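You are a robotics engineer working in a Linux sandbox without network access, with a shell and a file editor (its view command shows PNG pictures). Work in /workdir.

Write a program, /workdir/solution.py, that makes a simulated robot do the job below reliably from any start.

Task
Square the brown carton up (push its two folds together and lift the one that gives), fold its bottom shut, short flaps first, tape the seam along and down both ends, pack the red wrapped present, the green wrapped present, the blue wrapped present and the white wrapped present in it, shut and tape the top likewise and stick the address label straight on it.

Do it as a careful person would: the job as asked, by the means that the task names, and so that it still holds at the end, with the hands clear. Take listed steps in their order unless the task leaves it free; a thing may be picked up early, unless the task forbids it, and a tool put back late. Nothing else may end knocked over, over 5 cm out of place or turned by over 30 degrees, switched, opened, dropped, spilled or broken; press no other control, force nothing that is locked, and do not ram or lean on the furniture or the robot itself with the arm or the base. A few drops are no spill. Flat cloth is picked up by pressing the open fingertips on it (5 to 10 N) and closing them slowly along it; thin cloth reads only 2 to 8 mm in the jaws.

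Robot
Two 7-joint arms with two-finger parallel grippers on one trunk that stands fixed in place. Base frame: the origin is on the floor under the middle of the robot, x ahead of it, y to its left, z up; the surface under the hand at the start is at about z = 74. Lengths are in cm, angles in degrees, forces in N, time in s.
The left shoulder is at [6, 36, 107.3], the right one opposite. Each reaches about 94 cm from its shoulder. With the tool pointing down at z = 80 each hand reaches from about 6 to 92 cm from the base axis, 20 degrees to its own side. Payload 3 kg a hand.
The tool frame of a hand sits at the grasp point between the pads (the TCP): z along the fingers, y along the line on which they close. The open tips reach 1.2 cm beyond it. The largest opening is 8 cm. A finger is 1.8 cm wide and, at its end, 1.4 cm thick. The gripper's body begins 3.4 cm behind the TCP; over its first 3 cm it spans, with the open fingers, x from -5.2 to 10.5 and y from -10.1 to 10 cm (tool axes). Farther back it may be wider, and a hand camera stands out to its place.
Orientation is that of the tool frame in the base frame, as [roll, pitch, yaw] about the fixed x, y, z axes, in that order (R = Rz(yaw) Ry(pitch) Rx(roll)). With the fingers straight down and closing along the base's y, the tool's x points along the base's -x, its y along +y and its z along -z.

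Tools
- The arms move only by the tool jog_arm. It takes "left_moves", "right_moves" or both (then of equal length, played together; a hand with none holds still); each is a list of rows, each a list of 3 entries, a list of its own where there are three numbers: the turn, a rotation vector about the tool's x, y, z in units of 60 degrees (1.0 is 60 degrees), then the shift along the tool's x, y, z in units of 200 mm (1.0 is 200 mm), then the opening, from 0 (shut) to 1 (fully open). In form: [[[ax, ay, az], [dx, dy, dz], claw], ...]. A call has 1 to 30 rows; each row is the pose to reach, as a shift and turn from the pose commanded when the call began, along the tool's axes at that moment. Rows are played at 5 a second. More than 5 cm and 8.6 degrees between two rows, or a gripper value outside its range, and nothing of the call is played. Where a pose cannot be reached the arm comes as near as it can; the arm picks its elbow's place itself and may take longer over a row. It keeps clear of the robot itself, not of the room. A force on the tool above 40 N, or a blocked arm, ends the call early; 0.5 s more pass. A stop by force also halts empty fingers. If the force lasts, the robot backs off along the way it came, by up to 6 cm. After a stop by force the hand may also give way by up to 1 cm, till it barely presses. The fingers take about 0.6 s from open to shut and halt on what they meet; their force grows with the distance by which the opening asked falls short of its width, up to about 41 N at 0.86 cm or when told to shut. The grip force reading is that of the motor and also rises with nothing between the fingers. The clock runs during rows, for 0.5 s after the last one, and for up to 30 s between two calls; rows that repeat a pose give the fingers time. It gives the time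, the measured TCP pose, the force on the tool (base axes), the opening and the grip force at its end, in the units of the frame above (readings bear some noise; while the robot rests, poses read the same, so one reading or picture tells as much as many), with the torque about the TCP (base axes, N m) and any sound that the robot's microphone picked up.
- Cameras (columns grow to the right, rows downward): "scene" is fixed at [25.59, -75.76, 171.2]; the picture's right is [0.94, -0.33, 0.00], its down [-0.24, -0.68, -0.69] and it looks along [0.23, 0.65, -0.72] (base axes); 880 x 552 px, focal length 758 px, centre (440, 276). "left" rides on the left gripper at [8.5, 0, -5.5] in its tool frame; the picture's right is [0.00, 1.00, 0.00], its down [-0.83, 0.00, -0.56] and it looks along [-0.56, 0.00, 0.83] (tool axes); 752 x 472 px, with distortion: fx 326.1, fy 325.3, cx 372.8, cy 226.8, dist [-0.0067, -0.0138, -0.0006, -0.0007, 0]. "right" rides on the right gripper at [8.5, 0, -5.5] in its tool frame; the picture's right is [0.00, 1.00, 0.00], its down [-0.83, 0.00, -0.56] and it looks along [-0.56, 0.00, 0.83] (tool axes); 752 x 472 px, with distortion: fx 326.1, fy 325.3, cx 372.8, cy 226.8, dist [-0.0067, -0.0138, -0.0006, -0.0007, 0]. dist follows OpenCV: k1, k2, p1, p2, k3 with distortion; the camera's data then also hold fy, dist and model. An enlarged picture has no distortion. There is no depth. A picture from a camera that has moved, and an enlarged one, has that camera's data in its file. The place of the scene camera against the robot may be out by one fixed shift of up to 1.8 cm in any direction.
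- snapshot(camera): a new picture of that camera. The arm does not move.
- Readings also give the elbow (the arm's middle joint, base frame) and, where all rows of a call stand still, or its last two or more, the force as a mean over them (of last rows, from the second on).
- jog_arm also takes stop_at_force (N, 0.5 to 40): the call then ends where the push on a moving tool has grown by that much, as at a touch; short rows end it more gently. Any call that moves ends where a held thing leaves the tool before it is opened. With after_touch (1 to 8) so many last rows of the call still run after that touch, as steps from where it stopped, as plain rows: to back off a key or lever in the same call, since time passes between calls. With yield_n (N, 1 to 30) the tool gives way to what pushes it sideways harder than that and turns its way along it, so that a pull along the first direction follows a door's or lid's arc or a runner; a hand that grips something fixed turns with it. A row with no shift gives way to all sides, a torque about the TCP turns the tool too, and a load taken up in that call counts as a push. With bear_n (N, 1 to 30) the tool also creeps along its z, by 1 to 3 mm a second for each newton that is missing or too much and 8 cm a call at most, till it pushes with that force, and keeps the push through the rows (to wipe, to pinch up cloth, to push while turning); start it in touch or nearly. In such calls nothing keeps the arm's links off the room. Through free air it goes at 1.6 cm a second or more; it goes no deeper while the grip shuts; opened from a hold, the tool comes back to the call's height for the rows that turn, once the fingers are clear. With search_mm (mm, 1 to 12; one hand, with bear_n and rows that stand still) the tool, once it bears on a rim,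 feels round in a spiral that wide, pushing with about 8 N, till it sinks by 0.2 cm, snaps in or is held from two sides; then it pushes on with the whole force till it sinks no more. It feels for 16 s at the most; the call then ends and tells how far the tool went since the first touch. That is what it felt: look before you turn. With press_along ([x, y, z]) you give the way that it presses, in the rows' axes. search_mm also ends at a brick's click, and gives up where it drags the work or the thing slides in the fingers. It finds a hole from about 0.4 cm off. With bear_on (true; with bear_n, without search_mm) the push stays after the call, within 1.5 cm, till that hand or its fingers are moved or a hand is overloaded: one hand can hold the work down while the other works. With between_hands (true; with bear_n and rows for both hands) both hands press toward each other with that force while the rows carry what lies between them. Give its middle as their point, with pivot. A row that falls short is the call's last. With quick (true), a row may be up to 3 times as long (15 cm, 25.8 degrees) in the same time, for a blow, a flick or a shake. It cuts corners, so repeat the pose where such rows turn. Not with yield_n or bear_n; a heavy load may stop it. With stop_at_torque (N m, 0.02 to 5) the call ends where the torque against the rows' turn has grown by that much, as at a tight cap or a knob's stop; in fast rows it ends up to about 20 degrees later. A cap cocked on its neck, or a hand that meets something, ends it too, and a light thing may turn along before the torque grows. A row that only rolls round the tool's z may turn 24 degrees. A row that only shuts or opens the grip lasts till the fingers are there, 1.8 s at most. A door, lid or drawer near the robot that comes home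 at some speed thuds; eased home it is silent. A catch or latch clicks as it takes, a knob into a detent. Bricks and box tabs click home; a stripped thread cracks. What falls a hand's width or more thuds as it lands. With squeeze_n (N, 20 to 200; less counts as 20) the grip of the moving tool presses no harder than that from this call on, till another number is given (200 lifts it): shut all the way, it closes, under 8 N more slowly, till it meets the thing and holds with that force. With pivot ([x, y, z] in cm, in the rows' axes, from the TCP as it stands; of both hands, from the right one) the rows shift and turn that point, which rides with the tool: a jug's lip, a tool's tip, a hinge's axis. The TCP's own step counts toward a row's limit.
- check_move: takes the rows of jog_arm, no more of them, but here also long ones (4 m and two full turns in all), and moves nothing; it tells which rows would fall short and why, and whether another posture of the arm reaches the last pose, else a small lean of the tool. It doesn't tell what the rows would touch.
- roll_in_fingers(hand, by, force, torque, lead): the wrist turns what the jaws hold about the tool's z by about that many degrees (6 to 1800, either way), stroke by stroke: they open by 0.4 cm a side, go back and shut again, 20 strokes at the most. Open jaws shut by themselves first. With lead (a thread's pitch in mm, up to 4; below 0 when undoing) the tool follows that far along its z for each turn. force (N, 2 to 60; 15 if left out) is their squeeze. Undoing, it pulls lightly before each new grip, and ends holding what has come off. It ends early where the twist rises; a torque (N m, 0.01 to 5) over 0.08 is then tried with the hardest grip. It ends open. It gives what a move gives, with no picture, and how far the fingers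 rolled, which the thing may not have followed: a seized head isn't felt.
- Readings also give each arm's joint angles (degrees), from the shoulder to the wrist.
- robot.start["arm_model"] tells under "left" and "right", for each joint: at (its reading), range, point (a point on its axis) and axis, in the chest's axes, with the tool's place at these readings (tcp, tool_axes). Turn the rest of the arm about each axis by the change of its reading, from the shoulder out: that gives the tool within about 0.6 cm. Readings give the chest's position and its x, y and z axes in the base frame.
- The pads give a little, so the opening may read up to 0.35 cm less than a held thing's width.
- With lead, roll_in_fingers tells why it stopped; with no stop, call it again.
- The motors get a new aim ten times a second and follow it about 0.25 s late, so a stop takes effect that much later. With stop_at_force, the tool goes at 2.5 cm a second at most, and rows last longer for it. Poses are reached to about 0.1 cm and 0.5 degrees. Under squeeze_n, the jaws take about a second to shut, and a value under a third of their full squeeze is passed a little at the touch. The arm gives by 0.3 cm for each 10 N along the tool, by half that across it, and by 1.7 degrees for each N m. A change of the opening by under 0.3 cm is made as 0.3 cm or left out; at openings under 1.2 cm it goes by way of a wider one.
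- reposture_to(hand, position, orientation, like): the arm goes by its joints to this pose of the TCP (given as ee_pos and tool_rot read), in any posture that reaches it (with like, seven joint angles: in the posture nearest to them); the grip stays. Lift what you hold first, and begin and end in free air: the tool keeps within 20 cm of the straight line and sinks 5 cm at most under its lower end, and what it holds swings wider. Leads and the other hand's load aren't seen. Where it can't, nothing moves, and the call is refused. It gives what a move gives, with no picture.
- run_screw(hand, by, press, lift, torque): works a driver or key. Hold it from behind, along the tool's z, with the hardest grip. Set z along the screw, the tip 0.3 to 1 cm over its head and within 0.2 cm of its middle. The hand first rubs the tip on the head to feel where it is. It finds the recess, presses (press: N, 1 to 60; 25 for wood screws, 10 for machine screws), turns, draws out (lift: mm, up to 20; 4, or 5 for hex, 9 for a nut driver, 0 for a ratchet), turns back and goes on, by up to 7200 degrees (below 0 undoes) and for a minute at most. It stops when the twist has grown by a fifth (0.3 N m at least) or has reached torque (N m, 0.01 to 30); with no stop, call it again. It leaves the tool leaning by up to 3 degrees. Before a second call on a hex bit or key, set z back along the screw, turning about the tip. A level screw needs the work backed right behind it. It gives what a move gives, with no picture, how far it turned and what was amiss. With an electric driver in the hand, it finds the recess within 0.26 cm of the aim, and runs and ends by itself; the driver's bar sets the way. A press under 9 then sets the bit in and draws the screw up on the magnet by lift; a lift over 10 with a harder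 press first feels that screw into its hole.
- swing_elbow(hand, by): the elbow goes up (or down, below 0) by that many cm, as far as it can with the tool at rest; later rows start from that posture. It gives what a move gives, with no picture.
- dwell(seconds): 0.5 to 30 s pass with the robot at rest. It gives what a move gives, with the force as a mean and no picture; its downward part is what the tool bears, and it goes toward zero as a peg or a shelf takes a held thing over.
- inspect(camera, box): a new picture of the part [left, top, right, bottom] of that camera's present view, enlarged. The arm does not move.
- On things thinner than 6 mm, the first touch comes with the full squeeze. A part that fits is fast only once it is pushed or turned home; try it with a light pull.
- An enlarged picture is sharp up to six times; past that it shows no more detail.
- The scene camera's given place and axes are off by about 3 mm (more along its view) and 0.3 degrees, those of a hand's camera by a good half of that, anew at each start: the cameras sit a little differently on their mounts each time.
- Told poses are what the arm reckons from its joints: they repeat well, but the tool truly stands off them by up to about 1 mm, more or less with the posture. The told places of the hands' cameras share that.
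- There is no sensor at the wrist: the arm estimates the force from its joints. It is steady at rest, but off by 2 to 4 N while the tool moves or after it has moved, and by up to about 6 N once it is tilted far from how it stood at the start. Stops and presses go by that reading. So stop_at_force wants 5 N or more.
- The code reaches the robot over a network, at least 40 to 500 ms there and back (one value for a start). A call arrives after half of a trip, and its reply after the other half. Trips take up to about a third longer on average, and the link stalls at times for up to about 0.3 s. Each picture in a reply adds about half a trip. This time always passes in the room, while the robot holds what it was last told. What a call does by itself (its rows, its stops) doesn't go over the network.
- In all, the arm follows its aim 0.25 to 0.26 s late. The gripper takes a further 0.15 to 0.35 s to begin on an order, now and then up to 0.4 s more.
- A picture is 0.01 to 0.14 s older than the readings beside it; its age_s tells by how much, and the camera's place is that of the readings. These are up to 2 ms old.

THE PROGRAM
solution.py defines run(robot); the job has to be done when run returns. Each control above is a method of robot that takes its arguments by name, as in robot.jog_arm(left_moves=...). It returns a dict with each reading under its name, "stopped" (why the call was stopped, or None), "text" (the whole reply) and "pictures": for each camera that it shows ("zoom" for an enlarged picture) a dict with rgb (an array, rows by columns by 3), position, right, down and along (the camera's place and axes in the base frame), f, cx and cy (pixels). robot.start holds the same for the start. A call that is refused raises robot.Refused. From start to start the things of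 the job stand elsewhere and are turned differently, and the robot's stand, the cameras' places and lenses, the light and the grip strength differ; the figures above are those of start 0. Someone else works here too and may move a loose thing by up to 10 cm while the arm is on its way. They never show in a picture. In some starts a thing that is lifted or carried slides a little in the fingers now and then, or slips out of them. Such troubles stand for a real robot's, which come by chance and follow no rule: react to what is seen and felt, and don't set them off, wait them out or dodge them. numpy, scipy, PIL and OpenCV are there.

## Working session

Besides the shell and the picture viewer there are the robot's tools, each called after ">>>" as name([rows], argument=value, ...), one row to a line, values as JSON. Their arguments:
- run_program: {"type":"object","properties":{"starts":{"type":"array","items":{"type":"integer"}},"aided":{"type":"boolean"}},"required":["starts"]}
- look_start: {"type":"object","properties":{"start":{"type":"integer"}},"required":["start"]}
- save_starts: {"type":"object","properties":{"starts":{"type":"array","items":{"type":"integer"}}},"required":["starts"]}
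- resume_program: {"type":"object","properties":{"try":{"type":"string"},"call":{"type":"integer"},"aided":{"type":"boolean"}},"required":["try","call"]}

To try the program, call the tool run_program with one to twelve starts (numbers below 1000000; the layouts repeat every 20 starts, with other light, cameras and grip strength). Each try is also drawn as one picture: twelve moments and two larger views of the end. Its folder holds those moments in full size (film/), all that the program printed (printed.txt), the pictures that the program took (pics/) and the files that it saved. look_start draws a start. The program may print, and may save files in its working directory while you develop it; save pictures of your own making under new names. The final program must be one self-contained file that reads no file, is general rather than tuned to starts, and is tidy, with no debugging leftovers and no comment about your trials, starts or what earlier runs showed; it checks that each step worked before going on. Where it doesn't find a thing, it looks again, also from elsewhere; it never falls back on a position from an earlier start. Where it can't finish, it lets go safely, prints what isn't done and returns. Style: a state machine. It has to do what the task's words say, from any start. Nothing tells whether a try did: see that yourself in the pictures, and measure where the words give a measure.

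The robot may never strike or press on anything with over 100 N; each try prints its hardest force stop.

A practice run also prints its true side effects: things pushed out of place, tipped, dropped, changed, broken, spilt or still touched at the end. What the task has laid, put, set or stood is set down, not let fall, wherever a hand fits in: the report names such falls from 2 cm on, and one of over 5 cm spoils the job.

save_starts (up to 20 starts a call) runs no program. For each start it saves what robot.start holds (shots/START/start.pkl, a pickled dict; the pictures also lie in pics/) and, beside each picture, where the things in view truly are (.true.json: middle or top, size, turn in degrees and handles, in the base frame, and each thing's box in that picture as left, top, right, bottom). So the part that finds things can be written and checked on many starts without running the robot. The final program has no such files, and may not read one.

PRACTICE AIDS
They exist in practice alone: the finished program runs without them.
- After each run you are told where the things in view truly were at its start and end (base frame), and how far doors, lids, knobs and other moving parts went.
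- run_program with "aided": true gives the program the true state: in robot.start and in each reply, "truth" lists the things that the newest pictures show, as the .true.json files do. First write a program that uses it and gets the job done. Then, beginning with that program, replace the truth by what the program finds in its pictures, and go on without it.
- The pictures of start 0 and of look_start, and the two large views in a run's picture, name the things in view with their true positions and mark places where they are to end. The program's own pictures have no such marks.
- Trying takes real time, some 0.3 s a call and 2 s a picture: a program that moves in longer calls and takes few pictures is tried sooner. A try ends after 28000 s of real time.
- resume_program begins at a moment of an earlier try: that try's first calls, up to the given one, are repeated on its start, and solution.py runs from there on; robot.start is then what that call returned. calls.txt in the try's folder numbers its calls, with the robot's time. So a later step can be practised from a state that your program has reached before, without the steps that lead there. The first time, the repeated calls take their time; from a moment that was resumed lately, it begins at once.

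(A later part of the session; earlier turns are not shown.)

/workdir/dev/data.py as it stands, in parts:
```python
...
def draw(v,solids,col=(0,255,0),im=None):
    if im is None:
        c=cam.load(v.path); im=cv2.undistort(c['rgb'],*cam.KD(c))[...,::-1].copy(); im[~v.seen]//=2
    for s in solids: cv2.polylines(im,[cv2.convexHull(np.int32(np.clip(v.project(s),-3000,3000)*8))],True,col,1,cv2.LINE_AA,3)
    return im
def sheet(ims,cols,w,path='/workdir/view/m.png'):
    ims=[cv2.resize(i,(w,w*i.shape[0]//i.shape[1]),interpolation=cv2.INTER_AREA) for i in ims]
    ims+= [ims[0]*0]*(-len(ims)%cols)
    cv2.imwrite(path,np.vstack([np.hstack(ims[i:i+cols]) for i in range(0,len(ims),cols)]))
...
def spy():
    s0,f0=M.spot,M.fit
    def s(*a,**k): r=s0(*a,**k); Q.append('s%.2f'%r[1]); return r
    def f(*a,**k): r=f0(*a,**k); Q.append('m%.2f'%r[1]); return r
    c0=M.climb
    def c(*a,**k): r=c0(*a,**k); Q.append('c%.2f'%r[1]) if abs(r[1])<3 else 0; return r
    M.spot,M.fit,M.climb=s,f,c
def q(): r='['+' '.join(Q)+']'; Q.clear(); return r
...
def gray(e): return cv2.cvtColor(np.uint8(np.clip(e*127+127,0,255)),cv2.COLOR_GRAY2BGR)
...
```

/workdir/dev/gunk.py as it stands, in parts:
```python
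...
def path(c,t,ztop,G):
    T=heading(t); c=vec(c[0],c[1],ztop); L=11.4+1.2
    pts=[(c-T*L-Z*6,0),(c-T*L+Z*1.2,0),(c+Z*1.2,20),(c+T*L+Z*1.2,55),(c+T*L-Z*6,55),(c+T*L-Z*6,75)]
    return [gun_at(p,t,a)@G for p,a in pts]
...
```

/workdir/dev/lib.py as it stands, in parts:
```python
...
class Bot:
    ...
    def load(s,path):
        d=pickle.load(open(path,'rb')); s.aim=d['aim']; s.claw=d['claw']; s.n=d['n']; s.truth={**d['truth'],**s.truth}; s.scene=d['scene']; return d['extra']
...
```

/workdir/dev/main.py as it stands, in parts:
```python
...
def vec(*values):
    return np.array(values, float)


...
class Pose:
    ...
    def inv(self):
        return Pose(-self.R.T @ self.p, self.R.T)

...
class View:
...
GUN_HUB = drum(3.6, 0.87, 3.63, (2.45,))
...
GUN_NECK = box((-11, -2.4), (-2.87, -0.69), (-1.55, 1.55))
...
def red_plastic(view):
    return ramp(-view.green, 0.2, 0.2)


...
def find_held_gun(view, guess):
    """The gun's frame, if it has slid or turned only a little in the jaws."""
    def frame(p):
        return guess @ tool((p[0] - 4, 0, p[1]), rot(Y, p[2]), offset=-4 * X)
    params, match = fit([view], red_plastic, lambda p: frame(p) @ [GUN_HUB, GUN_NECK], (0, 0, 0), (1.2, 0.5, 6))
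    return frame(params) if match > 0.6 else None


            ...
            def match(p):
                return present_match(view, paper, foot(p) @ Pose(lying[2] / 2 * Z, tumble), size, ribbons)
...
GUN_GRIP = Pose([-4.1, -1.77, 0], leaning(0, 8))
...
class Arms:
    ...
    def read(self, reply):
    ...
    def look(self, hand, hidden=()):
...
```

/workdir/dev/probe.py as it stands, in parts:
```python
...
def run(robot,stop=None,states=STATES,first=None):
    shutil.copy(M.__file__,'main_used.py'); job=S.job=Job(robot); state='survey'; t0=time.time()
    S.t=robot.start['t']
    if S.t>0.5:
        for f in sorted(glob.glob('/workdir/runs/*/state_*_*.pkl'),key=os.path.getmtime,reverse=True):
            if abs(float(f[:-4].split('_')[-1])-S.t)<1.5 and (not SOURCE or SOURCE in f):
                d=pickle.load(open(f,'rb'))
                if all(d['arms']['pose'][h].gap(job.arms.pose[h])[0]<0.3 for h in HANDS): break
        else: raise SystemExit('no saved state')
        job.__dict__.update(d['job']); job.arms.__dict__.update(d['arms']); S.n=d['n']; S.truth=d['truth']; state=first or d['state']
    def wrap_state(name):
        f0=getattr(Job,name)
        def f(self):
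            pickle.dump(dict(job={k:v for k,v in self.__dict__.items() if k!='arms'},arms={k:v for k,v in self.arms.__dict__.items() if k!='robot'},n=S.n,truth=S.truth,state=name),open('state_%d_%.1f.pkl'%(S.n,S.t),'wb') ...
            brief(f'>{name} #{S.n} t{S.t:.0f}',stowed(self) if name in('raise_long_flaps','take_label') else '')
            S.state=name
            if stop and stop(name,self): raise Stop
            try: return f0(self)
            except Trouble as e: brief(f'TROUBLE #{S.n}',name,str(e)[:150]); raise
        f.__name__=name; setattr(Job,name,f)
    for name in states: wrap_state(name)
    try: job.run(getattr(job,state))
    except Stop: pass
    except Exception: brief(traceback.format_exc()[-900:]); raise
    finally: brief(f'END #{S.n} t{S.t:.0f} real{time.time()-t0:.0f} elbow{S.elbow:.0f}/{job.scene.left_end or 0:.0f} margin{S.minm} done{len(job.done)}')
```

```bash
cd /workdir; cat dev/data.py; cat src/p2*.py | sed -n 1,169p
```

```text
import glob, json, re, numpy as np, cam
def things(path):
    try: T=json.load(open(path.replace('.png','.true.json')))['things']
    except FileNotFoundError: return {}
    return {t['name']+(str(t['size'][0]) if t['name']=='wrapped present' else ''):t for t in T}
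def survey():
    out=[]
    for d in sorted(glob.glob('/workdir/runs/04[123]_*')):
        n=int(d.split('start')[1])
        if n==21: continue
        ps=sorted(glob.glob(d+'/pics/*.png')); T={}
        for p in ps+glob.glob(f'/workdir/shots/{n%20}/pics/*.png'): T={**things(p),**T}
        out.append((n,[p for p in ps if not p.split('/')[-1].startswith('000')],T))
    return sorted(out,key=lambda o:o[0]%20)
GUN={20:(58.5,-38.0,10),41:(55.8,-45.9,26),22:(60.8,-35.4,10),23:(69.9,-32.0,-6),25:(60.9,-42.9,13),26:(57.2,-46.2,25),28:(47.6,-45.4,9),30:(63.5,-43.0,10),31:(55.4,-42.8,5),33:(54.6,-33.0,29),34:(59.6,-40.8,-9),35:(50.7,-34.9,6),37:(42.6,-40.3,12),38:(53.5,-38.0,10)}
import main as M, cv2
def grow(s,m): c=s.mean(0); return s+m*np.sign(s-c)
CAMP=M.Pose([8.5,0,-5.5],np.column_stack([[0,1,0],[-0.8268,0,-0.5625],[-0.5625,0,0.8268]]))
def view(path,opening=8):
    c=cam.load(path); T=M.Pose(c['position'],np.column_stack([c['right'],c['down'],c['along']]))@CAMP.inv()
    v=M.View(c,[T@grow(s,0.25) for s in M.hand_solids(opening)[:3]]); v.tool=T; v.path=path; return v
def draw(v,solids,col=(0,255,0),im=None):
    if im is None:
        c=cam.load(v.path); im=cv2.undistort(c['rgb'],*cam.KD(c))[...,::-1].copy(); im[~v.seen]//=2
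    for s in solids: cv2.polylines(im,[cv2.convexHull(np.int32(np.clip(v.project(s),-3000,3000)*8))],True,col,1,cv2.LINE_AA,3)
    return im
def sheet(ims,cols,w,path='/workdir/view/m.png'):
    ims=[cv2.resize(i,(w,w*i.shape[0]//i.shape[1]),interpolation=cv2.INTER_AREA) for i in ims]
    ims+= [ims[0]*0]*(-len(ims)%cols)
    cv2.imwrite(path,np.vstack([np.hstack(ims[i:i+cols]) for i in range(0,len(ims),cols)]))
Q=[]
def spy():
    s0,f0=M.spot,M.fit
    def s(*a,**k): r=s0(*a,**k); Q.append('s%.2f'%r[1]); return r
    def f(*a,**k): r=f0(*a,**k); Q.append('m%.2f'%r[1]); return r
    c0=M.climb
    def c(*a,**k): r=c0(*a,**k); Q.append('c%.2f'%r[1]) if abs(r[1])<3 else 0; return r
    M.spot,M.fit,M.climb=s,f,c
def q(): r='['+' '.join(Q)+']'; Q.clear(); return r
def views(ps):
    V=[view(p) for p in ps]; tc=[V[0].table_colour(),V[1].table_colour()]
    for i,v in enumerate(V): v.balance(tc[i%2])
    return V
def gray(e): return cv2.cvtColor(np.uint8(np.clip(e*127+127,0,255)),cv2.COLOR_GRAY2BGR)
import pickle, os
def look(run,n):
    """The View of snapshot call n of that run, as the program had it."""
    d=pickle.load(open(f'{run}/look_{n}.pkl','rb')); h=d['hand']
    for p in sorted(glob.glob(f'{run}/pics/*_{h}.json')):
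        if np.abs(np.array(json.load(open(p))['position'])-d['position']).max()<0.02 and int(os.path.basename(p)[:3])>=min(n,d.get('pic',n))*(not d.get('resumed')): break
    else: return None
    o='left' if h=='right' else 'right'; p=p[:-4]+'png'
    v=M.View(cam.load(p),M.hand_at(d['pose'][h])[:3]+M.hand_at(d['pose'][o])+d['hidden']); v.balance(d['colour']); v.path=p; v.truth=d['truth']; return v
def fits(pattern):
    for f in sorted(glob.glob('/workdir/runs/'+pattern+'/fit_*.pkl'),key=lambda f:(os.path.dirname(f),int(f.split('_')[-1][:-4]))):
        d=pickle.load(open(f,'rb')); d['run']=os.path.dirname(f); d['tag']=f.split('/')[-2].replace('start','')+'#'+f.split('_')[-1][:-4]; yield d
def true_flaps(d):
    """true (long +1,-1, short +1,-1) upper flap angles in the fitted frame, and the true centre there"""
    T=d['truth']; K=d['got'].frame; end='bottom' if T['brown carton front bottom flap']['centre'][2]>T['brown carton front wall' if 'brown carton front wall' in T else 'brown carton']['centre'][2] else 'top'
    w={n:K.inv()@M.vec(*T['brown carton'+('' if n=='front' else f' {n} wall')]['centre']) for n in('front','back','left','right')}
    a=lambda n:T.get(f'brown carton {n} {end} flap',{}).get('now',np.nan)
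    return [a(n) for n in sorted(('front','back'),key=lambda n:-w[n][1])]+[a(n) for n in sorted(('left','right'),key=lambda n:-w[n][0])],(w['front']+w['back'])/2


# ---------------------------------------------------------------- pictures

MAP_RES = 3
MAP_X, MAP_Y = np.arange(10, 115, 1 / MAP_RES), np.arange(-85, 75, 1 / MAP_RES)


def ramp(value, zero, width):
    return np.clip((value - zero) / width, -1, 1)


class View:
    """An undistorted picture as log-colour features; `warm` and `green` are 0 on the table."""

    def __init__(self, picture, blockers=()):
        self.position = np.array(picture['position'], float)
        self.axes = np.array([picture[k] for k in ('right', 'down', 'along')], float)
        self.focal = vec(picture['f'], picture.get('fy', picture['f']))
        self.centre = vec(picture['cx'], picture['cy'])
        matrix = np.vstack([np.c_[np.diag(self.focal), self.centre], Z])
        dist = np.array(picture.get('dist', np.zeros(5)), float)
        rgb = cv2.undistort(np.asarray(picture['rgb'], np.float32) + 6, matrix, dist)
        self.shape = rgb.shape[:2]
        self.seen = cv2.erode((rgb.min(-1) > 5.9).astype(np.uint8), np.ones((5, 5))) > 0
        self.hide(blockers)
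        r, g, b = np.log(np.maximum(cv2.GaussianBlur(rgb, (0, 0), 0.8), 6)).transpose(2, 0, 1)
        self.warm, self.green, self.light = r - b, g - (r + b) / 2, (r + g + b) / 3

    def hide(self, solids, margin=0.25):
        self.seen &= ~self.cover([solid + margin * np.sign(solid - solid.mean(0)) for solid in solids])

    def table_colour(self):
        """The table is the coolest large area in front of the robot."""
        region = self.seen & self.cover([box((40, 70), (-50, 40), (TABLE,))])
        region &= abs(self.warm - np.percentile(self.warm[region], 20)) < 0.1
        return np.median(self.warm[region]), np.median(self.green[region])

    def balance(self, table_colour):
        self.warm -= table_colour[0]
        self.green -= table_colour[1]

    def project(self, points):
        local = (np.asarray(points, float) - self.position) @ self.axes.T
        return local[..., :2] / np.maximum(local[..., 2:], 1.0) * self.focal + self.centre

    def paint(self, image, solid, value):
        """Fill in this convex solid on an image of the view, which may be smaller than the picture."""
        if ((solid - self.position) @ self.axes[2]).max() > 1:
            corners = np.clip((self.project(solid) + 0.5) * len(image) / self.shape[0] - 0.5, -3000, 3000)
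            cv2.fillConvexPoly(image, cv2.convexHull(np.int32(corners * 8)), value, shift=3)

    def cover(self, solids, shrink=1):
        """Mask of the pixels that these convex solids fill."""
        mask = np.zeros((self.shape[0] // shrink, self.shape[1] // shrink), np.uint8)
        for solid in solids:
            self.paint(mask, solid, 1)
        return mask > 0

    def pixels_per_cm(self, point):
        return self.focal[0] / np.linalg.norm(point - self.position)

    def outline(self, solids):
        """Samples of the silhouette: two vertex numbers, the share between them, the outward normal."""
        samples, first = [], 0
        for solid in solids:
            uv = self.project(solid)
            hull = cv2.convexHull(np.float32(uv), returnPoints=False).ravel()
            for a, b in zip(hull, np.roll(hull, -1)):
                length = np.linalg.norm(uv[b] - uv[a])
                if 2 < length < 3000:
                    normal = (uv[b] - uv[a])[::-1] * (1, -1) / length
                    count = int(length // 5) + 1
                    samples += [(first + a, first + b, (k + 0.5) / count, *normal) for k in range(count)]
            first += len(solid)
        samples = np.array(samples).reshape(-1, 5)
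        uv, normals = self.outline_pixels(samples, solids), samples[:, 3:]
        free = np.float32(self.seen & ~self.cover(solids))
        keep = (sample(free, uv + 2.5 * normals) > 0.9) & (sample(np.float32(self.seen), uv - 2.5 * normals) > 0.9)
        return samples[keep]

    def outline_pixels(self, samples, solids):
        uv = self.project(np.concatenate(solids))
        a, b, share = samples[:, 0].astype(int), samples[:, 1].astype(int), samples[:, 2:3]
        return uv[a] * (1 - share) + uv[b] * share


def sample(image, uv):
    if not len(uv):
        return np.zeros(uv.shape[:-1])
    grid = np.float32(uv).reshape(len(uv), -1, 2)
    return cv2.remap(np.float32(image), grid, None, cv2.INTER_LINEAR).reshape(uv.shape[:-1])


def plan_view(views, evidence, z):
    """The views' mean evidence on the level plane at height z, 0 where none sees it."""
    grid = np.stack(np.meshgrid(MAP_X, MAP_Y, [z], indexing='ij'), -1)[:, :, 0]
    total, weight = 0, 0
    for view in views:
        uv = view.project(grid)
        total = total + sample(evidence(view) * view.seen, uv)
        weight = weight + sample(view.seen, uv)
    return np.float32(total / np.maximum(weight, 1))


def spot(plan, patches, yaws):
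    """Best (x, y, yaw) and score for a pattern of (weight, polygon) patches on a plan view."""
    reach = int(MAP_RES * max(np.hypot(*polygon[:, :2].T).max() for _, polygon in patches)) + 1
    padded = cv2.copyMakeBorder(plan, reach, reach, reach, reach, cv2.BORDER_CONSTANT, value=0)
    best = (None, -np.inf)
    for yaw in yaws:
        pattern = np.zeros((2 * reach + 1,) * 2, np.float32)
        for weight, polygon in patches:
            corners = (polygon @ rot(Z, yaw).T)[:, 1::-1] * MAP_RES + reach
            cv2.fillConvexPoly(pattern, cv2.convexHull(np.int32(corners * 8)), weight, shift=3)
        _, score, _, (j, i) = cv2.minMaxLoc(cv2.matchTemplate(padded, pattern / abs(pattern).sum(), cv2.TM_CCORR))
        if score > best[1]:
            best = (vec(MAP_X[i], MAP_Y[j], yaw), score)
    return best


def fit(views, evidence, model, start, spread, rough=True):
    """Fit model(params) -> convex solids to the evidence (+1 on the thing, -1 beside it).

    Returns the parameters and the share of the silhouette that lies on an edge of the evidence.
    """
    start, spread = np.array(start, float), np.array(spread, float)
    maps = [np.float32(evidence(view) * view.seen) for view in views]
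    params, free = start.copy(), np.flatnonzero(spread)
    if rough:
        small = [cv2.resize(m, (m.shape[1] // 2, m.shape[0] // 2), interpolation=cv2.INTER_AREA) for m in maps]

        def overlap(p):
            solids = model(p)
            area = sum(m[view.cover(solids, 2)].sum() for view, m in zip(views, small))
            return area - 5 * np.sum(((p - start)[free] / spread[free]) ** 2)
        params, _ = climb(overlap, start, spread)
    for reach in (8, 6, 4, 4):
        solids = model(params)
        nudged = [model(params + 0.01 * np.diag(spread)[i]) for i in free]
        slopes, offsets, total = [], [], 0
        for view, image in zip(views, maps):
            samples = view.outline(solids)
            uv, normals = view.outline_pixels(samples, solids), samples[:, 3:]
            offset, found = edge_offsets(image, uv, normals, reach)
            moves = [((view.outline_pixels(samples, other) - uv) * normals).sum(1) / 0.01 for other in nudged]
            slopes.append(np.transpose(moves)[found])
            offsets.append(offset[found])
            total += len(samples)
        slopes, offsets = np.concatenate(slopes), np.concatenate(offsets)
        step, pull = np.zeros(len(free)), (start - params)[free] / spread[free]
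        for width in (reach, reach / 2, reach / 3):
            weights = 0.1 / (1 + ((offsets - slopes @ step) / width) ** 2) ** 2
            step = np.linalg.solve(slopes.T * weights @ slopes + np.eye(len(free)), slopes.T * weights @ offsets + pull)
        params[free] += step * spread[free]
    return params, np.sum(abs(offsets - slopes @ step) < 3.5) / max(total, 20)


def edge_offsets(image, uv, normals, reach):
    """How far along each normal the evidence drops, and whether it does so within reach."""
    along = np.arange(-reach - 3, reach + 3.1, 0.5)
    profile = sample(image, uv[:, None] + along[:, None] * normals[:, None])
    sums = np.cumsum(np.c_[np.zeros(len(uv)), profile], 1)
    middles = np.arange(6, len(along) - 6)
    drop = (sums[:, middles] - sums[:, middles - 6] - sums[:, middles + 7] + sums[:, middles + 1]) / 6
    best = np.argmax(drop - 0.02 * abs(along[middles]), 1)
    near = np.clip(drop - 0.7 * drop[np.arange(len(uv)), best][:, None], 0, None)
    near *= abs(middles - middles[best][:, None]) <= 3
    return near @ along[middles] / np.maximum(near.sum(1), 1e-6), drop.max(1, initial=0) > 0.9
```

```bash
cd /workdir; cat > /tmp/h1.py <<'E'
import sys; sys.path.insert(0,'/workdir/dev')
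from data import *
from main import *
ims=[]
for s,n in ((132,87),(128,97),(137,87),(127,364)):
    run=f'/workdir/runs/062_start{s}'; v=look(run,n); d=pickle.load(open(f'{run}/held_{n}.pkl','rb'))
    spy(); g=find_held_gun(v,d['guess']); print(s,n,q(),v.truth.get('red tape gun'))
    ims+=[draw(v,d['guess']@[GUN_HUB,GUN_NECK]),gray(red_plastic(v)*v.seen)]
sheet(ims,2,600)
E
python3 /tmp/h1.py
```

```text
132 87 [m0.47] {'name': 'red tape gun', 'centre': [63.3, -15.2, 102.4], 'size': [30.7, 12.5, 5.8], 'yaw': -102.0, 'tilt': 90, 'foot_top_z': [87.1, 117.8], 'handles': [[61.7, -15.8, 111.8]]}
128 97 [m0.34 m0.34] {'name': 'red tape gun', 'centre': [61.4, -25.7, 102.7], 'size': [30.7, 12.5, 5.8], 'yaw': -14.0, 'tilt': 90, 'foot_top_z': [87.3, 118.1], 'handles': [[59.7, -26.3, 112.0]]}
137 87 [m0.61 m0.61 m0.61] {'name': 'red tape gun', 'centre': [59.4, -20.4, 102.2], 'size': [30.7, 12.5, 5.8], 'yaw': -45.0, 'tilt': 90, 'foot_top_z': [86.8, 117.6], 'handles': [[57.7, -21.0, 111.6]]}
127 364 [m0.35 m0.35 m0.35 m0.35] {'name': 'red tape gun', 'centre': [70.3, -9.4, 98.6], 'size': [30.7, 12.5, 5.8], 'yaw': 102.0, 'tilt': 91, 'foot_top_z': [83.2, 114.0], 'handles': [[68.7, -10.1, 108.0]]}
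```

View /workdir/view/m.png

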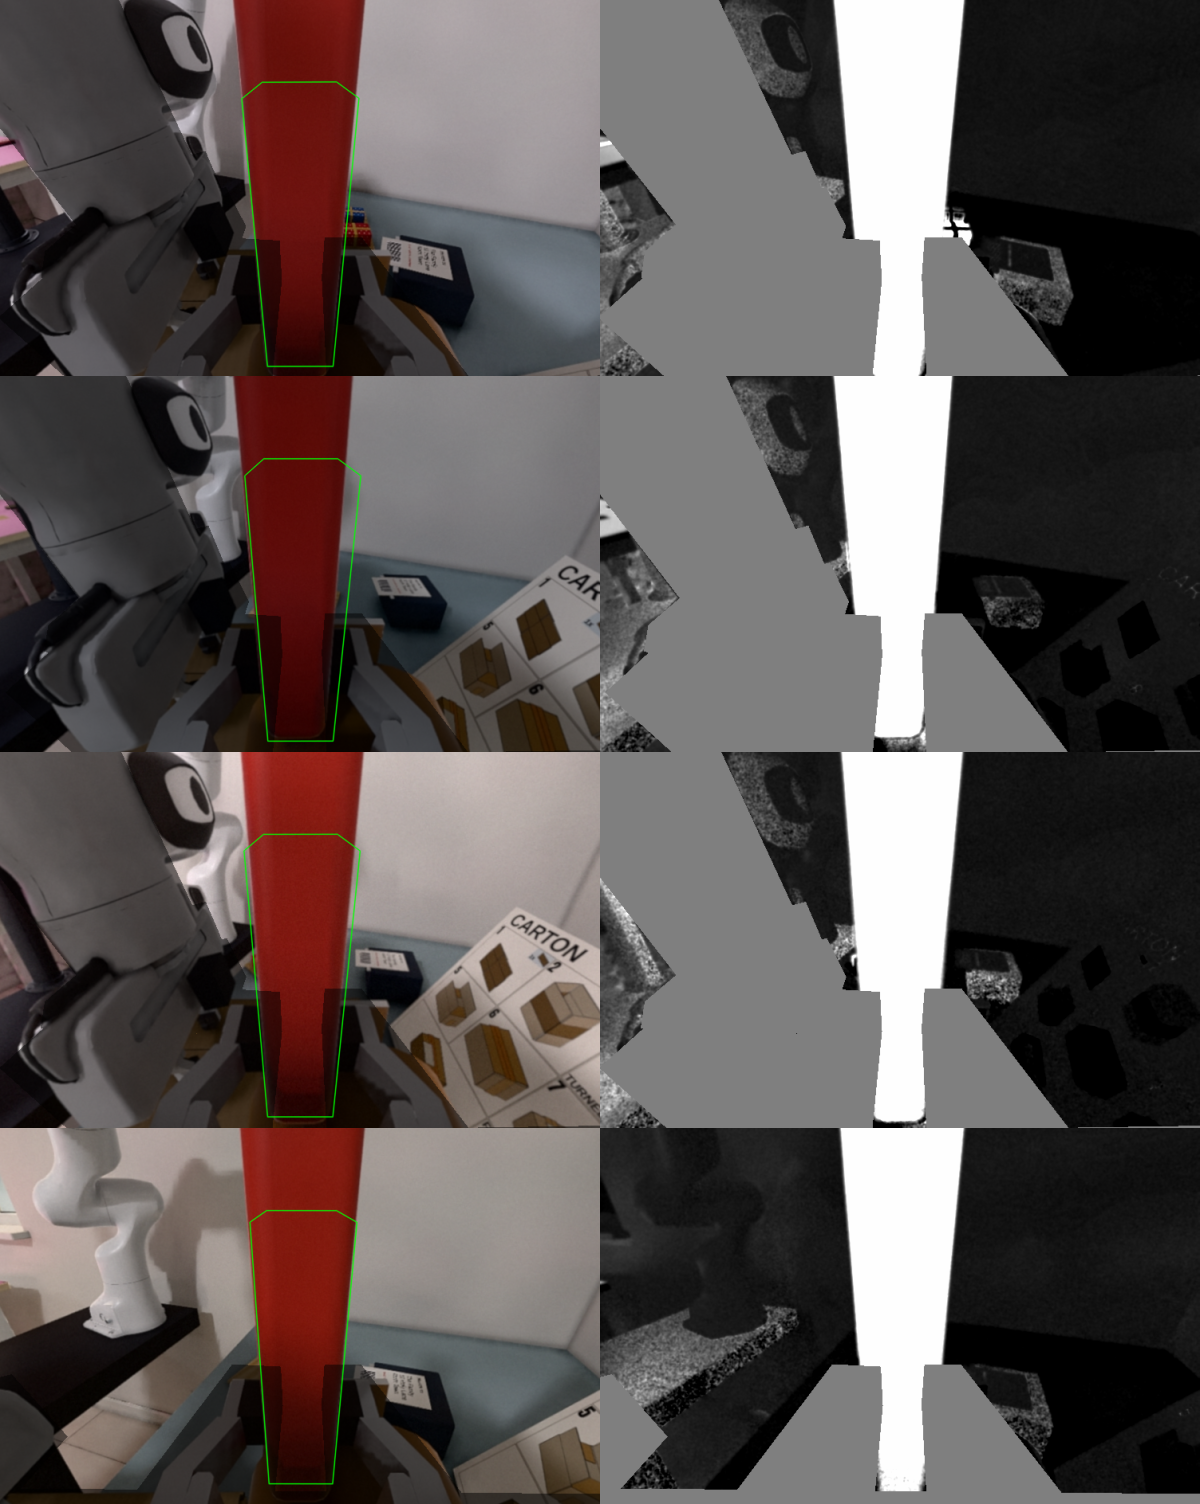

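```bash
cd /workdir; cat > /tmp/h2.py <<'E'
import sys; sys.path.insert(0,'/workdir/dev')
from data import *
from main import *
for run in sorted(glob.glob('/workdir/runs/062_*')):
    o=[]
    for f in sorted(glob.glob(run+'/held_*.pkl'),key=lambda f:int(f.split('_')[-1][:-4])):
        n=int(f.split('_')[-1][:-4]); d=pickle.load(open(f'{run}/look_{n}.pkl','rb')); t=d['truth'].get('red tape gun')
        if t: o.append('%d:%s'%(n,np.round((d['pose']['right']@GUN_GRIP.inv()).inv()@vec(*t['centre']),1).tolist()))
    print(run[-3:],*o)
E
python3 /tmp/h2.py | tr -d ' ' | sed 's/\]/] /g'; grep -n "tape:" runs/061_start122/log.txt | cut -c1-220 | head -24
```

```text
127111:[0.0,-0.1,-0.2] 140:[0.1,-0.0,0.1] 145:[0.2,-0.1,0.1] 359:[0.3,-0.1,0.1] 364:[0.5,-0.0,0.1] 393:[0.2,-0.1,0.1] 398:[0.4,-0.0,-0.0] 
12897:[-0.1,-0.0,-0.0] 126:[-0.2,0.0,0.0] 156:[-0.0,-0.1,0.1] 213:[-0.1,-0.0,0.1] 242:[0.1,-0.0,-0.0] 
129
130
13190:[0.1,-0.1,0.1] 120:[0.0,0.0,0.2] 125:[0.3,-0.0,0.2] 323:[0.0,-0.1,0.2] 328:[0.4,-0.0,0.1] 375:[-0.0,-0.1,0.2] 404:[0.2,-0.0,0.1] 433:[0.2,-0.0,0.0] 438:[0.4,-0.0,-0.1] 
13287:[0.2,0.0,0.1] 116:[-0.1,0.0,0.0] 145:[0.2,-0.0,-0.0] 174:[0.0,0.0,-0.0] 203:[0.1,-0.1,0.1] 232:[-0.0,0.0,-0.0] 261:[0.2,-0.0,0.1] 
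13396:[0.4,-0.1,-0.1] 125:[0.4,-0.1,-0.0] 155:[0.4,-0.0,0.0] 185:[0.5,-0.0,-0.1] 190:[0.9,-0.0,-0.1] 388:[0.4,-0.1,-0.1] 417:[0.3,-0.0,-0.1] 446:[0.2,-0.0,-0.0] 451:[0.6,-0.0,-0.2] 480:[0.5,-0.1,-0.0] 
13496:[0.1,0.0,-0.1] 125:[0.2,0.0,0.0] 
13697:[-0.0,-0.0,-0.0] 126:[-0.0,0.0,-0.0] 155:[0.1,-0.1,0.1] 212:[0.1,-0.1,0.1] 
13787:[0.4,-0.0,-0.0] 92:[0.7,-0.0,-0.1] 302:[0.2,-0.1,-0.1] 307:[0.5,-0.0,-0.2] 
105:#84 t176  tape:1394 roller[0.08,-22.7,7.92]FK[-1,-1,-4]M[-0.0,-0.18,-0.55] | r[63.9,-24.1,118.1] F[-1,-1,-4] o2.21 g21 q[8,15,-20,111,93,108,55]
106:#85 t178  tape:1395 roller[0.02,-22.78,-3.51]FK[0,-1,-6]M[0.25,-0.11,-0.61] | r[63.9,-24.2,106.6] F[0,-1,-6] o2.21 g21 q[8,26,-21,112,93,111,44]
107:#86 t181  tape:1396 roller[-0.03,-10.85,-3.55]FK[1,-2,-2]M[0.03,-0.3,-0.47] | r[63.7,-12.2,106.6] F[2,-2,-2] o2.21 g21 q[15,24,-14,114,100,99,43]
108:#87 t186  tape:1397 roller[13.14,0.0,-6.1]FK[2,-1,-3]M[0.27,-0.22,-0.39] | r[76.7,-1.2,104.0] F[2,0,-3] o2.21 g20 q[18,50,-10,76,109,90,55]
109:#88 t191  roll_on_wall:1377 tape:1400 roller[8.96,-0.21,0.17]FK[7,1,-5]M[0.4,-1.01,-0.47] | r[75.9,-1.4,109.3] F[6,1,-5] o2.65 g21 q[20,42,-10,81,109,88,68] heard:rip, rip
110:#89 t192  roll_on_wall:1379 tape:1400 roller[12.47,-0.07,-0.93]FK[2,0,-3]M[0.18,-0.45,-0.66] | r[75.9,-1.3,109.2] F[2,0,-3] o2.25 g21 q[19,43,-10,80,108,89,57]
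111:#90 t195  tape:1402 roller[10.6,-0.0,2.48]FK[6,-1,2]M[0.54,-0.93,-0.44] | r[73.6,-1.3,112.7] F[6,-1,2] o2.33 g21 q[20,36,-10,86,107,88,56] heard:rip
112:#91 t196  roll_on_lid:1387 tape:1403 roller[10.52,-0.06,1.16]FK[4,0,-3]M[0.29,-0.79,-0.48] | r[73.6,-1.3,111.4] F[4,0,-3] o2.44 g21 q[20,37,-10,86,107,89,55] heard:rip
113:#92 t197  roll_on_lid:1387 tape:1403 roller[10.47,-0.05,0.81]FK[5,0,-4]M[0.25,-0.85,-0.37] | r[73.6,-1.3,111.0] F[5,0,-4] o2.44 g21 q[20,37,-10,87,107,89,55]
114:#93 t198  roll_on_lid:1387 tape:1403 roller[8.51,-0.06,0.46]FK[5,-1,-3]M[0.27,-0.97,-0.57] | r[71.6,-1.3,110.7] F[5,-1,-3] o2.65 g21 q[22,34,-12,92,108,89,52]
115:#94 t200  roll_on_lid:1387 tape:1403 roller[4.8,-0.16,0.14]FK[8,-1,-5]M[0.33,-1.24,-0.47] | r[67.7,-1.5,110.4] F[8,-1,-5] o3.15 g21 q[22,28,-11,102,107,89,48]
152:#122 t257  tape:1394 roller[0.08,-22.66,7.93]FK[2,0,-3]M[0.02,-0.14,-0.3] | r[53.9,-24.3,118.1] F[2,0,-3] o2.21 g22 q[10,-1,-23,131,87,105,50]
153:#123 t259  tape:1395 roller[0.09,-22.66,-3.54]FK[0,-2,-1]M[0.33,-0.32,-0.62] | r[54.0,-24.3,106.6] F[0,-2,-1] o0.0 g16 q[9,12,-23,132,87,108,36] stopped in row 5 (right hand): the held thing left the tool; the comman
154:== #123 ['tape:1395'] stopped in row 5 (right hand): the held thing left the tool; the commanded pose is now the measured one heard:thud
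```

```bash
cd /workdir; for s in 127 130; do echo == $s; grep -B8 -A3 "passed its limit" runs/062_start$s/log.txt | cut -c1-260 | head -14; done; echo; grep -B6 -A3 "out of reach" runs/062_start129/log.txt | cut -c1-260 | head -14; grep -B5 -A2 "out of reach" runs/062_start127/log.txt | cut -c1-260 | head -10
```

```text
== 127
#60 t123  fold_long_flaps:1398 | r[60.3,-20.5,100.5] F[-2,-2,14] o0.0 g33 q[31,10,-22,117,27,61,-117]
== #61 gap 2.1 box-f2
#61 t126  fold_long_flaps:1400 | r[58.6,-15.9,98.5] F[3,-1,10] o0.0 g33 q[28,13,-18,117,43,65,-125]
#62 t128  fold_long_flaps:1401 | l[52.9,-7.6,103.4] F[0,0,0] o7.99 g0 q[16,16,28,107,-5,52,-23]
#63 t130  fold_long_flaps:1402 | l[48.9,-7.4,100.8] F[1,0,2] o0.0 g33 q[12,9,32,126,10,28,-32]
#64 t133  fold_long_flaps:1403 | r[57.8,-13.9,93.3] F[0,-1,12] o0.0 g32 q[23,24,-16,115,62,77,-140]
#65 t134  fold_long_flaps:1404 | l[49.0,-7.6,100.7] F[-3,0,20] o0.0 g32 q[13,9,32,126,9,27,-32]
== #65 ['fold_long_flaps:1404'] l[-3,0,20]
#66 t139  fold_long_flaps:1405 | l[52.0,-12.6,95.3] F[2,2,1] o1.0 g0 q[0,34,51,127,16,-18,-52] stopped in row 22 (left hand): the force on the tool passed its limit at 50 N (the readings are from after the stop); the commande
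== #66 ['fold_long_flaps:1405'] stopped in row 22 (left hand): the force on the tool passed its limit at 50 N (the readings are from after the stop); the commande
== TROUBLE #66 fold_long_flaps stopped in row 22 (left hand): the force on the tool passed its limit at 50 N (the readings are from after the stop)
== #67 gap 2.1 
#67 t141  let_go:1807 | l[51.4,-13.0,95.4] F[0,1,1] o2.52 g0 q[-1,35,52,127,15,-18,-52]
#68 t143  let_go:1807 | l[50.3,-10.2,97.8] F[0,1,1] o2.52 g0 q[-11,31,60,134,12,-18,-50]
== 130
#59 t130  fold_long_flaps:1397 | r[60.5,-19.6,100.9] F[1,-1,-1] o0.0 g22 q[31,10,-21,116,28,62,-117]
#60 t131  fold_long_flaps:1398 | r[60.6,-19.6,100.6] F[-4,-4,16] o0.0 g22 q[31,11,-21,116,28,62,-117]
== #61 gap 2.1 box-f2
#61 t134  fold_long_flaps:1400 | r[59.0,-15.5,98.3] F[3,-1,6] o0.0 g22 q[28,14,-18,116,43,66,-125]
#62 t136  fold_long_flaps:1401 | l[52.9,-7.4,103.5] F[1,0,-1] o8.01 g0 q[8,17,36,108,-8,51,-20]
#63 t138  fold_long_flaps:1402 | l[49.4,-7.0,100.9] F[1,0,0] o0.0 g22 q[4,10,40,126,6,27,-29]
#64 t141  fold_long_flaps:1403 | r[58.2,-13.7,93.2] F[1,-1,10] o0.0 g22 q[23,24,-16,114,61,77,-139]
#65 t143  fold_long_flaps:1404 | l[49.4,-7.2,100.7] F[-2,-1,19] o0.0 g22 q[4,10,40,126,5,26,-29]
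#66 t148  fold_long_flaps:1405 | l[52.2,-12.5,95.2] F[0,0,1] o0.7 g0 q[1,34,47,127,4,-16,-41] stopped in row 22 (left hand): the force on the tool passed its limit at 56 N (the readings are from after the stop); the commande
== #66 ['fold_long_flaps:1405'] stopped in row 22 (left hand): the force on the tool passed its limit at 56 N (the readings are from after the stop); the commande
== TROUBLE #66 fold_long_flaps stopped in row 22 (left hand): the force on the tool passed its limit at 56 N (the readings are from after the stop)
== #67 gap 2.1 
#67 t150  let_go:1807 | l[51.9,-12.7,95.2] F[-1,-1,-1] o2.21 g0 q[1,34,48,128,4,-17,-41]
#68 t153  let_go:1807 | l[50.8,-9.9,97.5] F[0,-1,-2] o2.21 g0 q[-11,30,57,134,1,-17,-38]

#26 snapshot left views_across:1210 stand_up:1321
#27 snapshot right views_across:1210 stand_up:1321
==  #27 find_lying_carton  [57.7,-5.3,-97.9,61.6] [57.6,-6.0,74.2]-97.0 th64
#28 t65  stand_up:1328 | l[39.8,-10.2,99.7] F[-3,0,2] o5.02 g0 q[13,5,45,132,-68,35,14] | r[50.1,-50.0,112.0] F[0,0,1] o8.0 g0 q[5,-18,-21,129,-7,68,-77]
#29 t68  stand_up:1329 | l[46.5,-11.1,87.6] F[-5,0,1] o5.02 g0 q[23,30,36,124,-117,58,50]
#30 t70  stand_up:1330 | l[46.5,-11.0,89.2] F[-4,0,2] o0.35 g30 q[22,28,36,125,-116,57,49]
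#31 t74  stand_up:1336 | l[62.0,-19.5,104.8] F[-2,3,0] o0.35 g30 q[36,65,41,24,-38,95,-39] left hand out of reach, approached as far as the arm can:row 18 (row 18: the arm is stretched; short by 0.6 cm and 2.0 degrees)
== #31 ['stand_up:1336'] left hand out of reach, approached as far as the arm can:row 18 (row 18: the arm is stretched; short by 0.6 cm and 2.0 degrees)
#32 t87  stand_up:1335 | l[46.4,-11.0,89.3] F[-4,1,2] o0.35 g30 q[21,29,38,125,-116,58,49] | r[50.1,-50.0,112.0] F[0,-1,2] o8.0 g0 q[5,-18,-21,129,-7,68,-77]
== TROUBLE #32 stand_up left hand out of reach, approached as far as the arm can
#33 t88  let_go:1807 | l[46.4,-11.0,89.2] F[-4,1,0] o1.86 g0 q[20,28,38,125,-116,57,49]
#34 t91  let_go:1807 | l[43.0,-10.6,91.2] F[-4,0,0] o1.86 g0 q[21,23,41,130,-112,58,50]
#35 t93  let_go:1807 | l[43.0,-10.6,103.4] F[-5,1,1] o1.82 g0 q[16,4,43,131,-95,46,35]
==  #284 carton [53.8,-12.7,28.1] z84 sh-2 L[-2,-6] S[3,0] m0.80 | err [-0.0,0.0,0.0] 1.1 th88 [-6,-8,0,0]
== >raise_long_flaps #284 t563 r[0.2,-3.5,2.1]t0 g[0.2,3.6,2.2]t0 b[0.2,-3.5,5.2]t0 w[0.1,3.7,5.7]t0
== #285 gap 1.8 
#285 t567  raise_long_flaps:1733 | l[51.4,-8.3,97.5] F[0,2,2] o5.59 g0 q[-2,22,47,118,-19,34,-6] | r[56.1,-17.1,97.4] F[0,0,2] o0.0 g32 q[25,7,-8,125,20,54,-114]
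== #286 gap 1.1 
#286 t569  raise_long_flaps:1734 | l[51.4,-8.3,92.7] F[0,0,2] o2.89 g0 q[3,27,42,117,-24,33,-2] | r[56.0,-17.0,91.5] F[0,-1,1] o0.0 g32 q[8,12,10,128,15,43,-111] left hand out of reach, approached as far as the arm can:row 3 (row 3: the arm would meet the othe
== #286 ['raise_long_flaps:1734'] left hand out of reach, approached as far as the arm can:row 3 (row 3: the arm would meet the other arm; short by 1.1 cm and 1.0 degrees)
== TROUBLE #286 raise_long_flaps left hand out of reach, approached as far as the arm can
== #287 gap 1.4 box-box
#287 t570  let_go:1807 | l[51.4,-8.3,92.6] F[-1,0,2] o4.37 g0 q[3,27,42,117,-24,33,-3]
```

```bash
cd /workdir; cat > tools/joints.py <<'E'
import sys,re,glob,collections,numpy as np
R=np.array([[-164,164],[-99,99],[-164,164],[6,174],[-164,164],[-33,179],[-209,119]])
D=collections.defaultdict(list)
for f in [f for p in sys.argv[1:] for f in glob.glob(f'/workdir/runs/{p}/log.txt')]:
    src=open(f.replace('log.txt','main_used.py')).read().split('\n')
    for l in open(f):
        m=re.match(r'#\d+ t\d+ \S* ?(\w+):(\d+)',l)
        if not m: continue
        for h,q in re.findall(r'\| (\w)\[[^|]*? q\[([^\]]*)\]',l):
            D[(m[1],src[int(m[2])-1].strip()[:75],h)].append(list(map(int,q.split(','))))
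for k,v in D.items():
    v=np.array(v); mar=np.minimum(v-R[:,0],R[:,1]-v).min(0); mar[5]=99
    if v[:,5].min()<15 or mar.min()<8 or v[:,3].min()<35: print(k[2],k[0],k[1],'n',len(v),'J6',np.percentile(v[:,5],[0,25,50,100]).astype(int).tolist(),'J4min',v[:,3].min(),'J%d margin %d'%(mar.argmin()+1,mar.min()))
E
python3 tools/joints.py '061_*' '062_*'
```

```text
r slide_carton arms.move(right=self.flat @ press.up(-0.6), step=0.3) n 33 J6 [14, 20, 23, 44] J4min 83 J4 margin 32
r slide_carton arms.move(right=[frame @ press.up(-0.6) for frame in self.scene.way_to_slid n 34 J6 [13, 19, 22, 39] J4min 92 J4 margin 30
l square arms.move_both(flat, beside_fold, [(1, 4)], step=2.5) n 23 J6 [9, 20, 23, 34] J4min 109 J4 margin 20
r square arms.move_both(flat, beside_fold, [(1, 4)], step=2.5) n 23 J6 [12, 15, 18, 31] J4min 112 J4 margin 24
l square expect(not arms.move_both(flat, beside_fold, [(1, 1.4)], step=0.5, stop_at_ n 23 J6 [5, 17, 20, 32] J4min 108 J4 margin 22
r square expect(not arms.move_both(flat, beside_fold, [(1, 1.4)], step=0.5, stop_at_ n 23 J6 [8, 12, 15, 29] J4min 111 J4 margin 26
l square arms.move_both(flat, beside_fold, [-preload], step=0.25) n 23 J6 [7, 18, 21, 32] J4min 107 J4 margin 23
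r square arms.move_both(flat, beside_fold, [-preload], step=0.25) n 23 J6 [8, 12, 15, 29] J4min 110 J4 margin 26
r square arms.move_both(flat, folds_opened, sweep((37.5, 0, 0), (60, 25, 10), (90, 4 n 22 J6 [14, 32, 34, 44] J4min 113 J4 margin 27
r square arms.move_both(flat, folds_opened, sweep((115, 60, 32), (136, 78, 42), step n 22 J6 [10, 37, 39, 50] J4min 111 J4 margin 28
r square arms.move_both(flat, folds_opened, back) n 22 J6 [14, 23, 24, 32] J4min 114 J4 margin 25
l views_across self.arms.travel(self.clear_height(), **{hand: overlook(sign, centre, z, ya n 319 J6 [-33, 68, 70, 96] J4min 94 J7 margin 0
l stand_up arms.travel(TABLE + 28, left=crease @ at_lying_flap(12, 12, 40), right=over n 24 J6 [10, 25, 34, 67] J4min 120 J4 margin 20
l stand_up arms.move(left=crease @ [at_lying_flap(11.5, 0.5), at_lying_flap(5.3, 0)],  n 24 J6 [-22, 9, 58, 79] J4min 119 J4 margin 21
l stand_up arms.move(left=[crease @ at_lying_flap(5.3, rise, 62, opening) n 21 J6 [-22, 2, 54, 80] J4min 120 J4 margin 21
l stand_up arms.move(left=[crease @ at_lying_flap(5.3, 9, 62, 0), crease @ at_lying_fl n 21 J6 [71, 77, 81, 95] J4min 24 J4 margin 18
l views_across self.arms.unwind() n 66 J6 [67, 69, 78, 80] J4min 95 J3 margin -1
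l fold_short_flaps arms.move_both(frame, at_short, [(-3.5, 4)], step=2) n 32 J6 [14, 25, 31, 44] J4min 129 J3 margin 27
l fold_short_flaps arms.move_both(frame, push_short, [0, *sweep(0, 128)], step=0.6, stop_at_fo n 64 J6 [6, 17, 23, 40] J4min 118 J3 margin 25
l fold_short_flaps arms.move_both(frame, push_short, [angle, 0.7 * angle, 0.45 * angle], step= n 32 J6 [11, 20, 27, 41] J4min 124 J3 margin 30
l fold_long_flaps arms.move(left=frame @ on_long_edge(1, left), step=0.3) n 33 J6 [14, 19, 27, 44] J4min 121 J3 margin 28
l fold_long_flaps arms.move(left=edge(1, left, 90)) n 33 J6 [-33, -26, -21, 42] J4min 109 J5 margin 14
l fold_long_flaps arms.move_both(frame, on_long_edge, [(angle, 0.3, 55) for angle in (80, 70, n 31 J6 [-14, -4, 2, 45] J4min 116 J3 margin 31
l hold_flaps_shut arms.move(left=frame @ on_long_flaps(first, 1.5), step=2) n 63 J6 [31, 48, 54, 61] J4min 92 J7 margin 6
l hold_flaps_shut arms.move(left=frame @ [*map(on_long_flaps, sweep(first, 90)), on_long_flap n 63 J6 [24, 42, 49, 55] J4min 94 J7 margin 3
r take_gun arms.travel(self.clear_height() + 2, right=scene.gun @ Pose([-5 - back, -1. n 22 J6 [36, 38, 39, 45] J4min 118 J4 margin 7
r grip_gun expect(not arms.move(right=grip.up(0.5), step=0.5, stop_at_force=10), 'the  n 21 J6 [14, 27, 29, 42] J4min 107 J4 margin 14
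r grip_gun arms.move(right=grip, step=0.3) n 63 J6 [13, 25, 27, 42] J4min 107 J4 margin 14
r grip_gun expect(1.8 < arms.grip(RIGHT, 0, squeeze_n=200) < 2.6, 'the tape gun was mi n 21 J6 [14, 26, 28, 42] J4min 107 J4 margin 14
l tape arms.move(left=[frame @ on_long_flaps(90, 1.5), frame @ on_long_flaps(90, 3 n 24 J6 [31, 40, 45, 50] J4min 110 J7 margin 4
l tape arms.move(left=[frame @ on_long_flaps(90, 7).moved(14 * Y), frame @ hold_be n 24 J6 [12, 19, 30, 52] J4min 110 J4 margin 29
l tape arms.move(left=frame @ [hold_beside_tape(6), hold_beside_tape(1)], step=2.5 n 24 J6 [5, 14, 20, 39] J4min 108 J4 margin 39
l tape arms.move(left=frame @ hold_beside_tape(-0.7), step=0.3) n 24 J6 [4, 13, 18, 37] J4min 108 J4 margin 40
r lay_gun_down self.arms.move(right=grip.up(-0.5), step=0.3, stop_at_force=9) n 15 J6 [12, 25, 28, 40] J4min 110 J4 margin 14
r lay_gun_down self.arms.grip(RIGHT, 6) n 15 J6 [14, 25, 29, 40] J4min 110 J4 margin 15
l open_long_flaps arms.move_both(frame, push_long_out, [0, *sweep(0, -125, step=6)]) n 14 J6 [10, 14, 15, 25] J4min 123 J4 margin 26
l reach_for arms.travel(TABLE + (16 if rise < 13 else 25), left=self.grasp_for(name).up n 147 J6 [26, 32, 43, 70] J4min 108 J4 margin 0
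l reach_for arms.move(left=self.grasp_for(name).up(rise).jaws(8), step=2.5) n 147 J6 [9, 29, 37, 70] J4min 108 J4 margin 0
l pack arms.move(left=grasp.up(3), step=2.5) n 56 J6 [7, 17, 29, 58] J4min 109 J4 margin 4
l pack expect(not arms.move(left=grasp, step=0.5, stop_at_force=10), f'the hand me n 40 J6 [3, 13, 24, 56] J4min 117 J4 margin 7
l pack expect(abs(arms.grip(LEFT, 0, squeeze_n=20) - width) < 0.5, f'the {name} pr n 53 J6 [1, 15, 26, 56] J4min 108 J4 margin 7
l pack arms.move(left=grasp.jaws(0).up(3), step=1.5) n 53 J6 [7, 18, 30, 58] J4min 109 J4 margin 4
l raise_long_flaps arms.move_both(frame, at_long, [(*outside, 30)], step=2.5) n 12 J6 [-13, -9, -3, 32] J4min 126 J4 margin 22
l raise_long_flaps arms.move_both(frame, push_long_in, [first, *sweep(first, 14 + 4 * self.ben n 12 J6 [-3, 0, 1, 33] J4min 121 J4 margin 32
l raise_long_flaps arms.move_both(frame, at_long, [(-7, 7, 35)], step=1.5) n 12 J6 [-6, 2, 3, 39] J4min 126 J4 margin 20
l take_label arms.move(left=label @ at_label(0, 10, 4.5)) n 5 J6 [-6, -4, 6, 12] J4min 138 J4 margin 26
l take_label arms.move(left=label @ [at_label(0.6, 3, 4.5), at_label(0.9, 0.3, 4.5), at_ n 5 J6 [-19, 1, 10, 14] J4min 122 J5 margin 35
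l take_label arms.grip(LEFT, 0, squeeze_n=200) n 5 J6 [-20, 2, 10, 14] J4min 122 J5 margin 34
l let_go self.arms.withdraw(hand, self.clear_height()) n 125 J6 [-18, 38, 50, 74] J4min 89 J7 margin 14
l take_label arms.move(left=label @ [at_label(1.8, 2.5, 0), at_label(2.8, 6, 0), at_labe n 4 J6 [-28, -6, 4, 13] J4min 116 J4 margin 38
l stick_label arms.move(left=frame @ lay_label(57).up(8), step=2.5) n 5 J6 [-33, 58, 69, 81] J4min 99 J7 margin 0
r let_go self.arms.withdraw(hand, self.clear_height()) n 86 J6 [-33, 31, 52, 85] J4min 86 J7 margin 0
r take_gun arms.travel(self.clear_height() + 2, right=scene.gun @ Pose([-5, -1.8, 16], n 42 J6 [35, 37, 37, 43] J4min 127 J4 margin 6
r grip_gun expect(not arms.move(right=grip @ Pose(-0.5 * Z, opening=6), step=0.5, stop n 42 J6 [14, 25, 26, 35] J4min 121 J4 margin 14
r grip_gun expect(1.8 < arms.grip(RIGHT, 0, squeeze_n=squeeze) < 2.6, 'the tape gun wa n 42 J6 [13, 25, 25, 34] J4min 121 J4 margin 14
r fetch_gun arms.travel(above, right=grip @ Pose(-8 * Z, opening=6)) n 5 J6 [-27, 48, 48, 52] J4min 80 J7 margin 1
l pack if arms.move(left=grasp, step=0.5, stop_at_force=10): n 16 J6 [1, 19, 26, 56] J4min 108 J4 margin 8
l take_label arms.move(left=[Pose(beside.p, down(-60), 3.5), beside, label @ under_label n 3 J6 [14, 16, 18, 25] J4min 114 J5 margin 18
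l take_label arms.move(left=label @ [under_label(2.2, 3, 0), under_label(2.8, 6, 0), und n 3 J6 [8, 9, 11, 17] J4min 110 J5 margin 30
```

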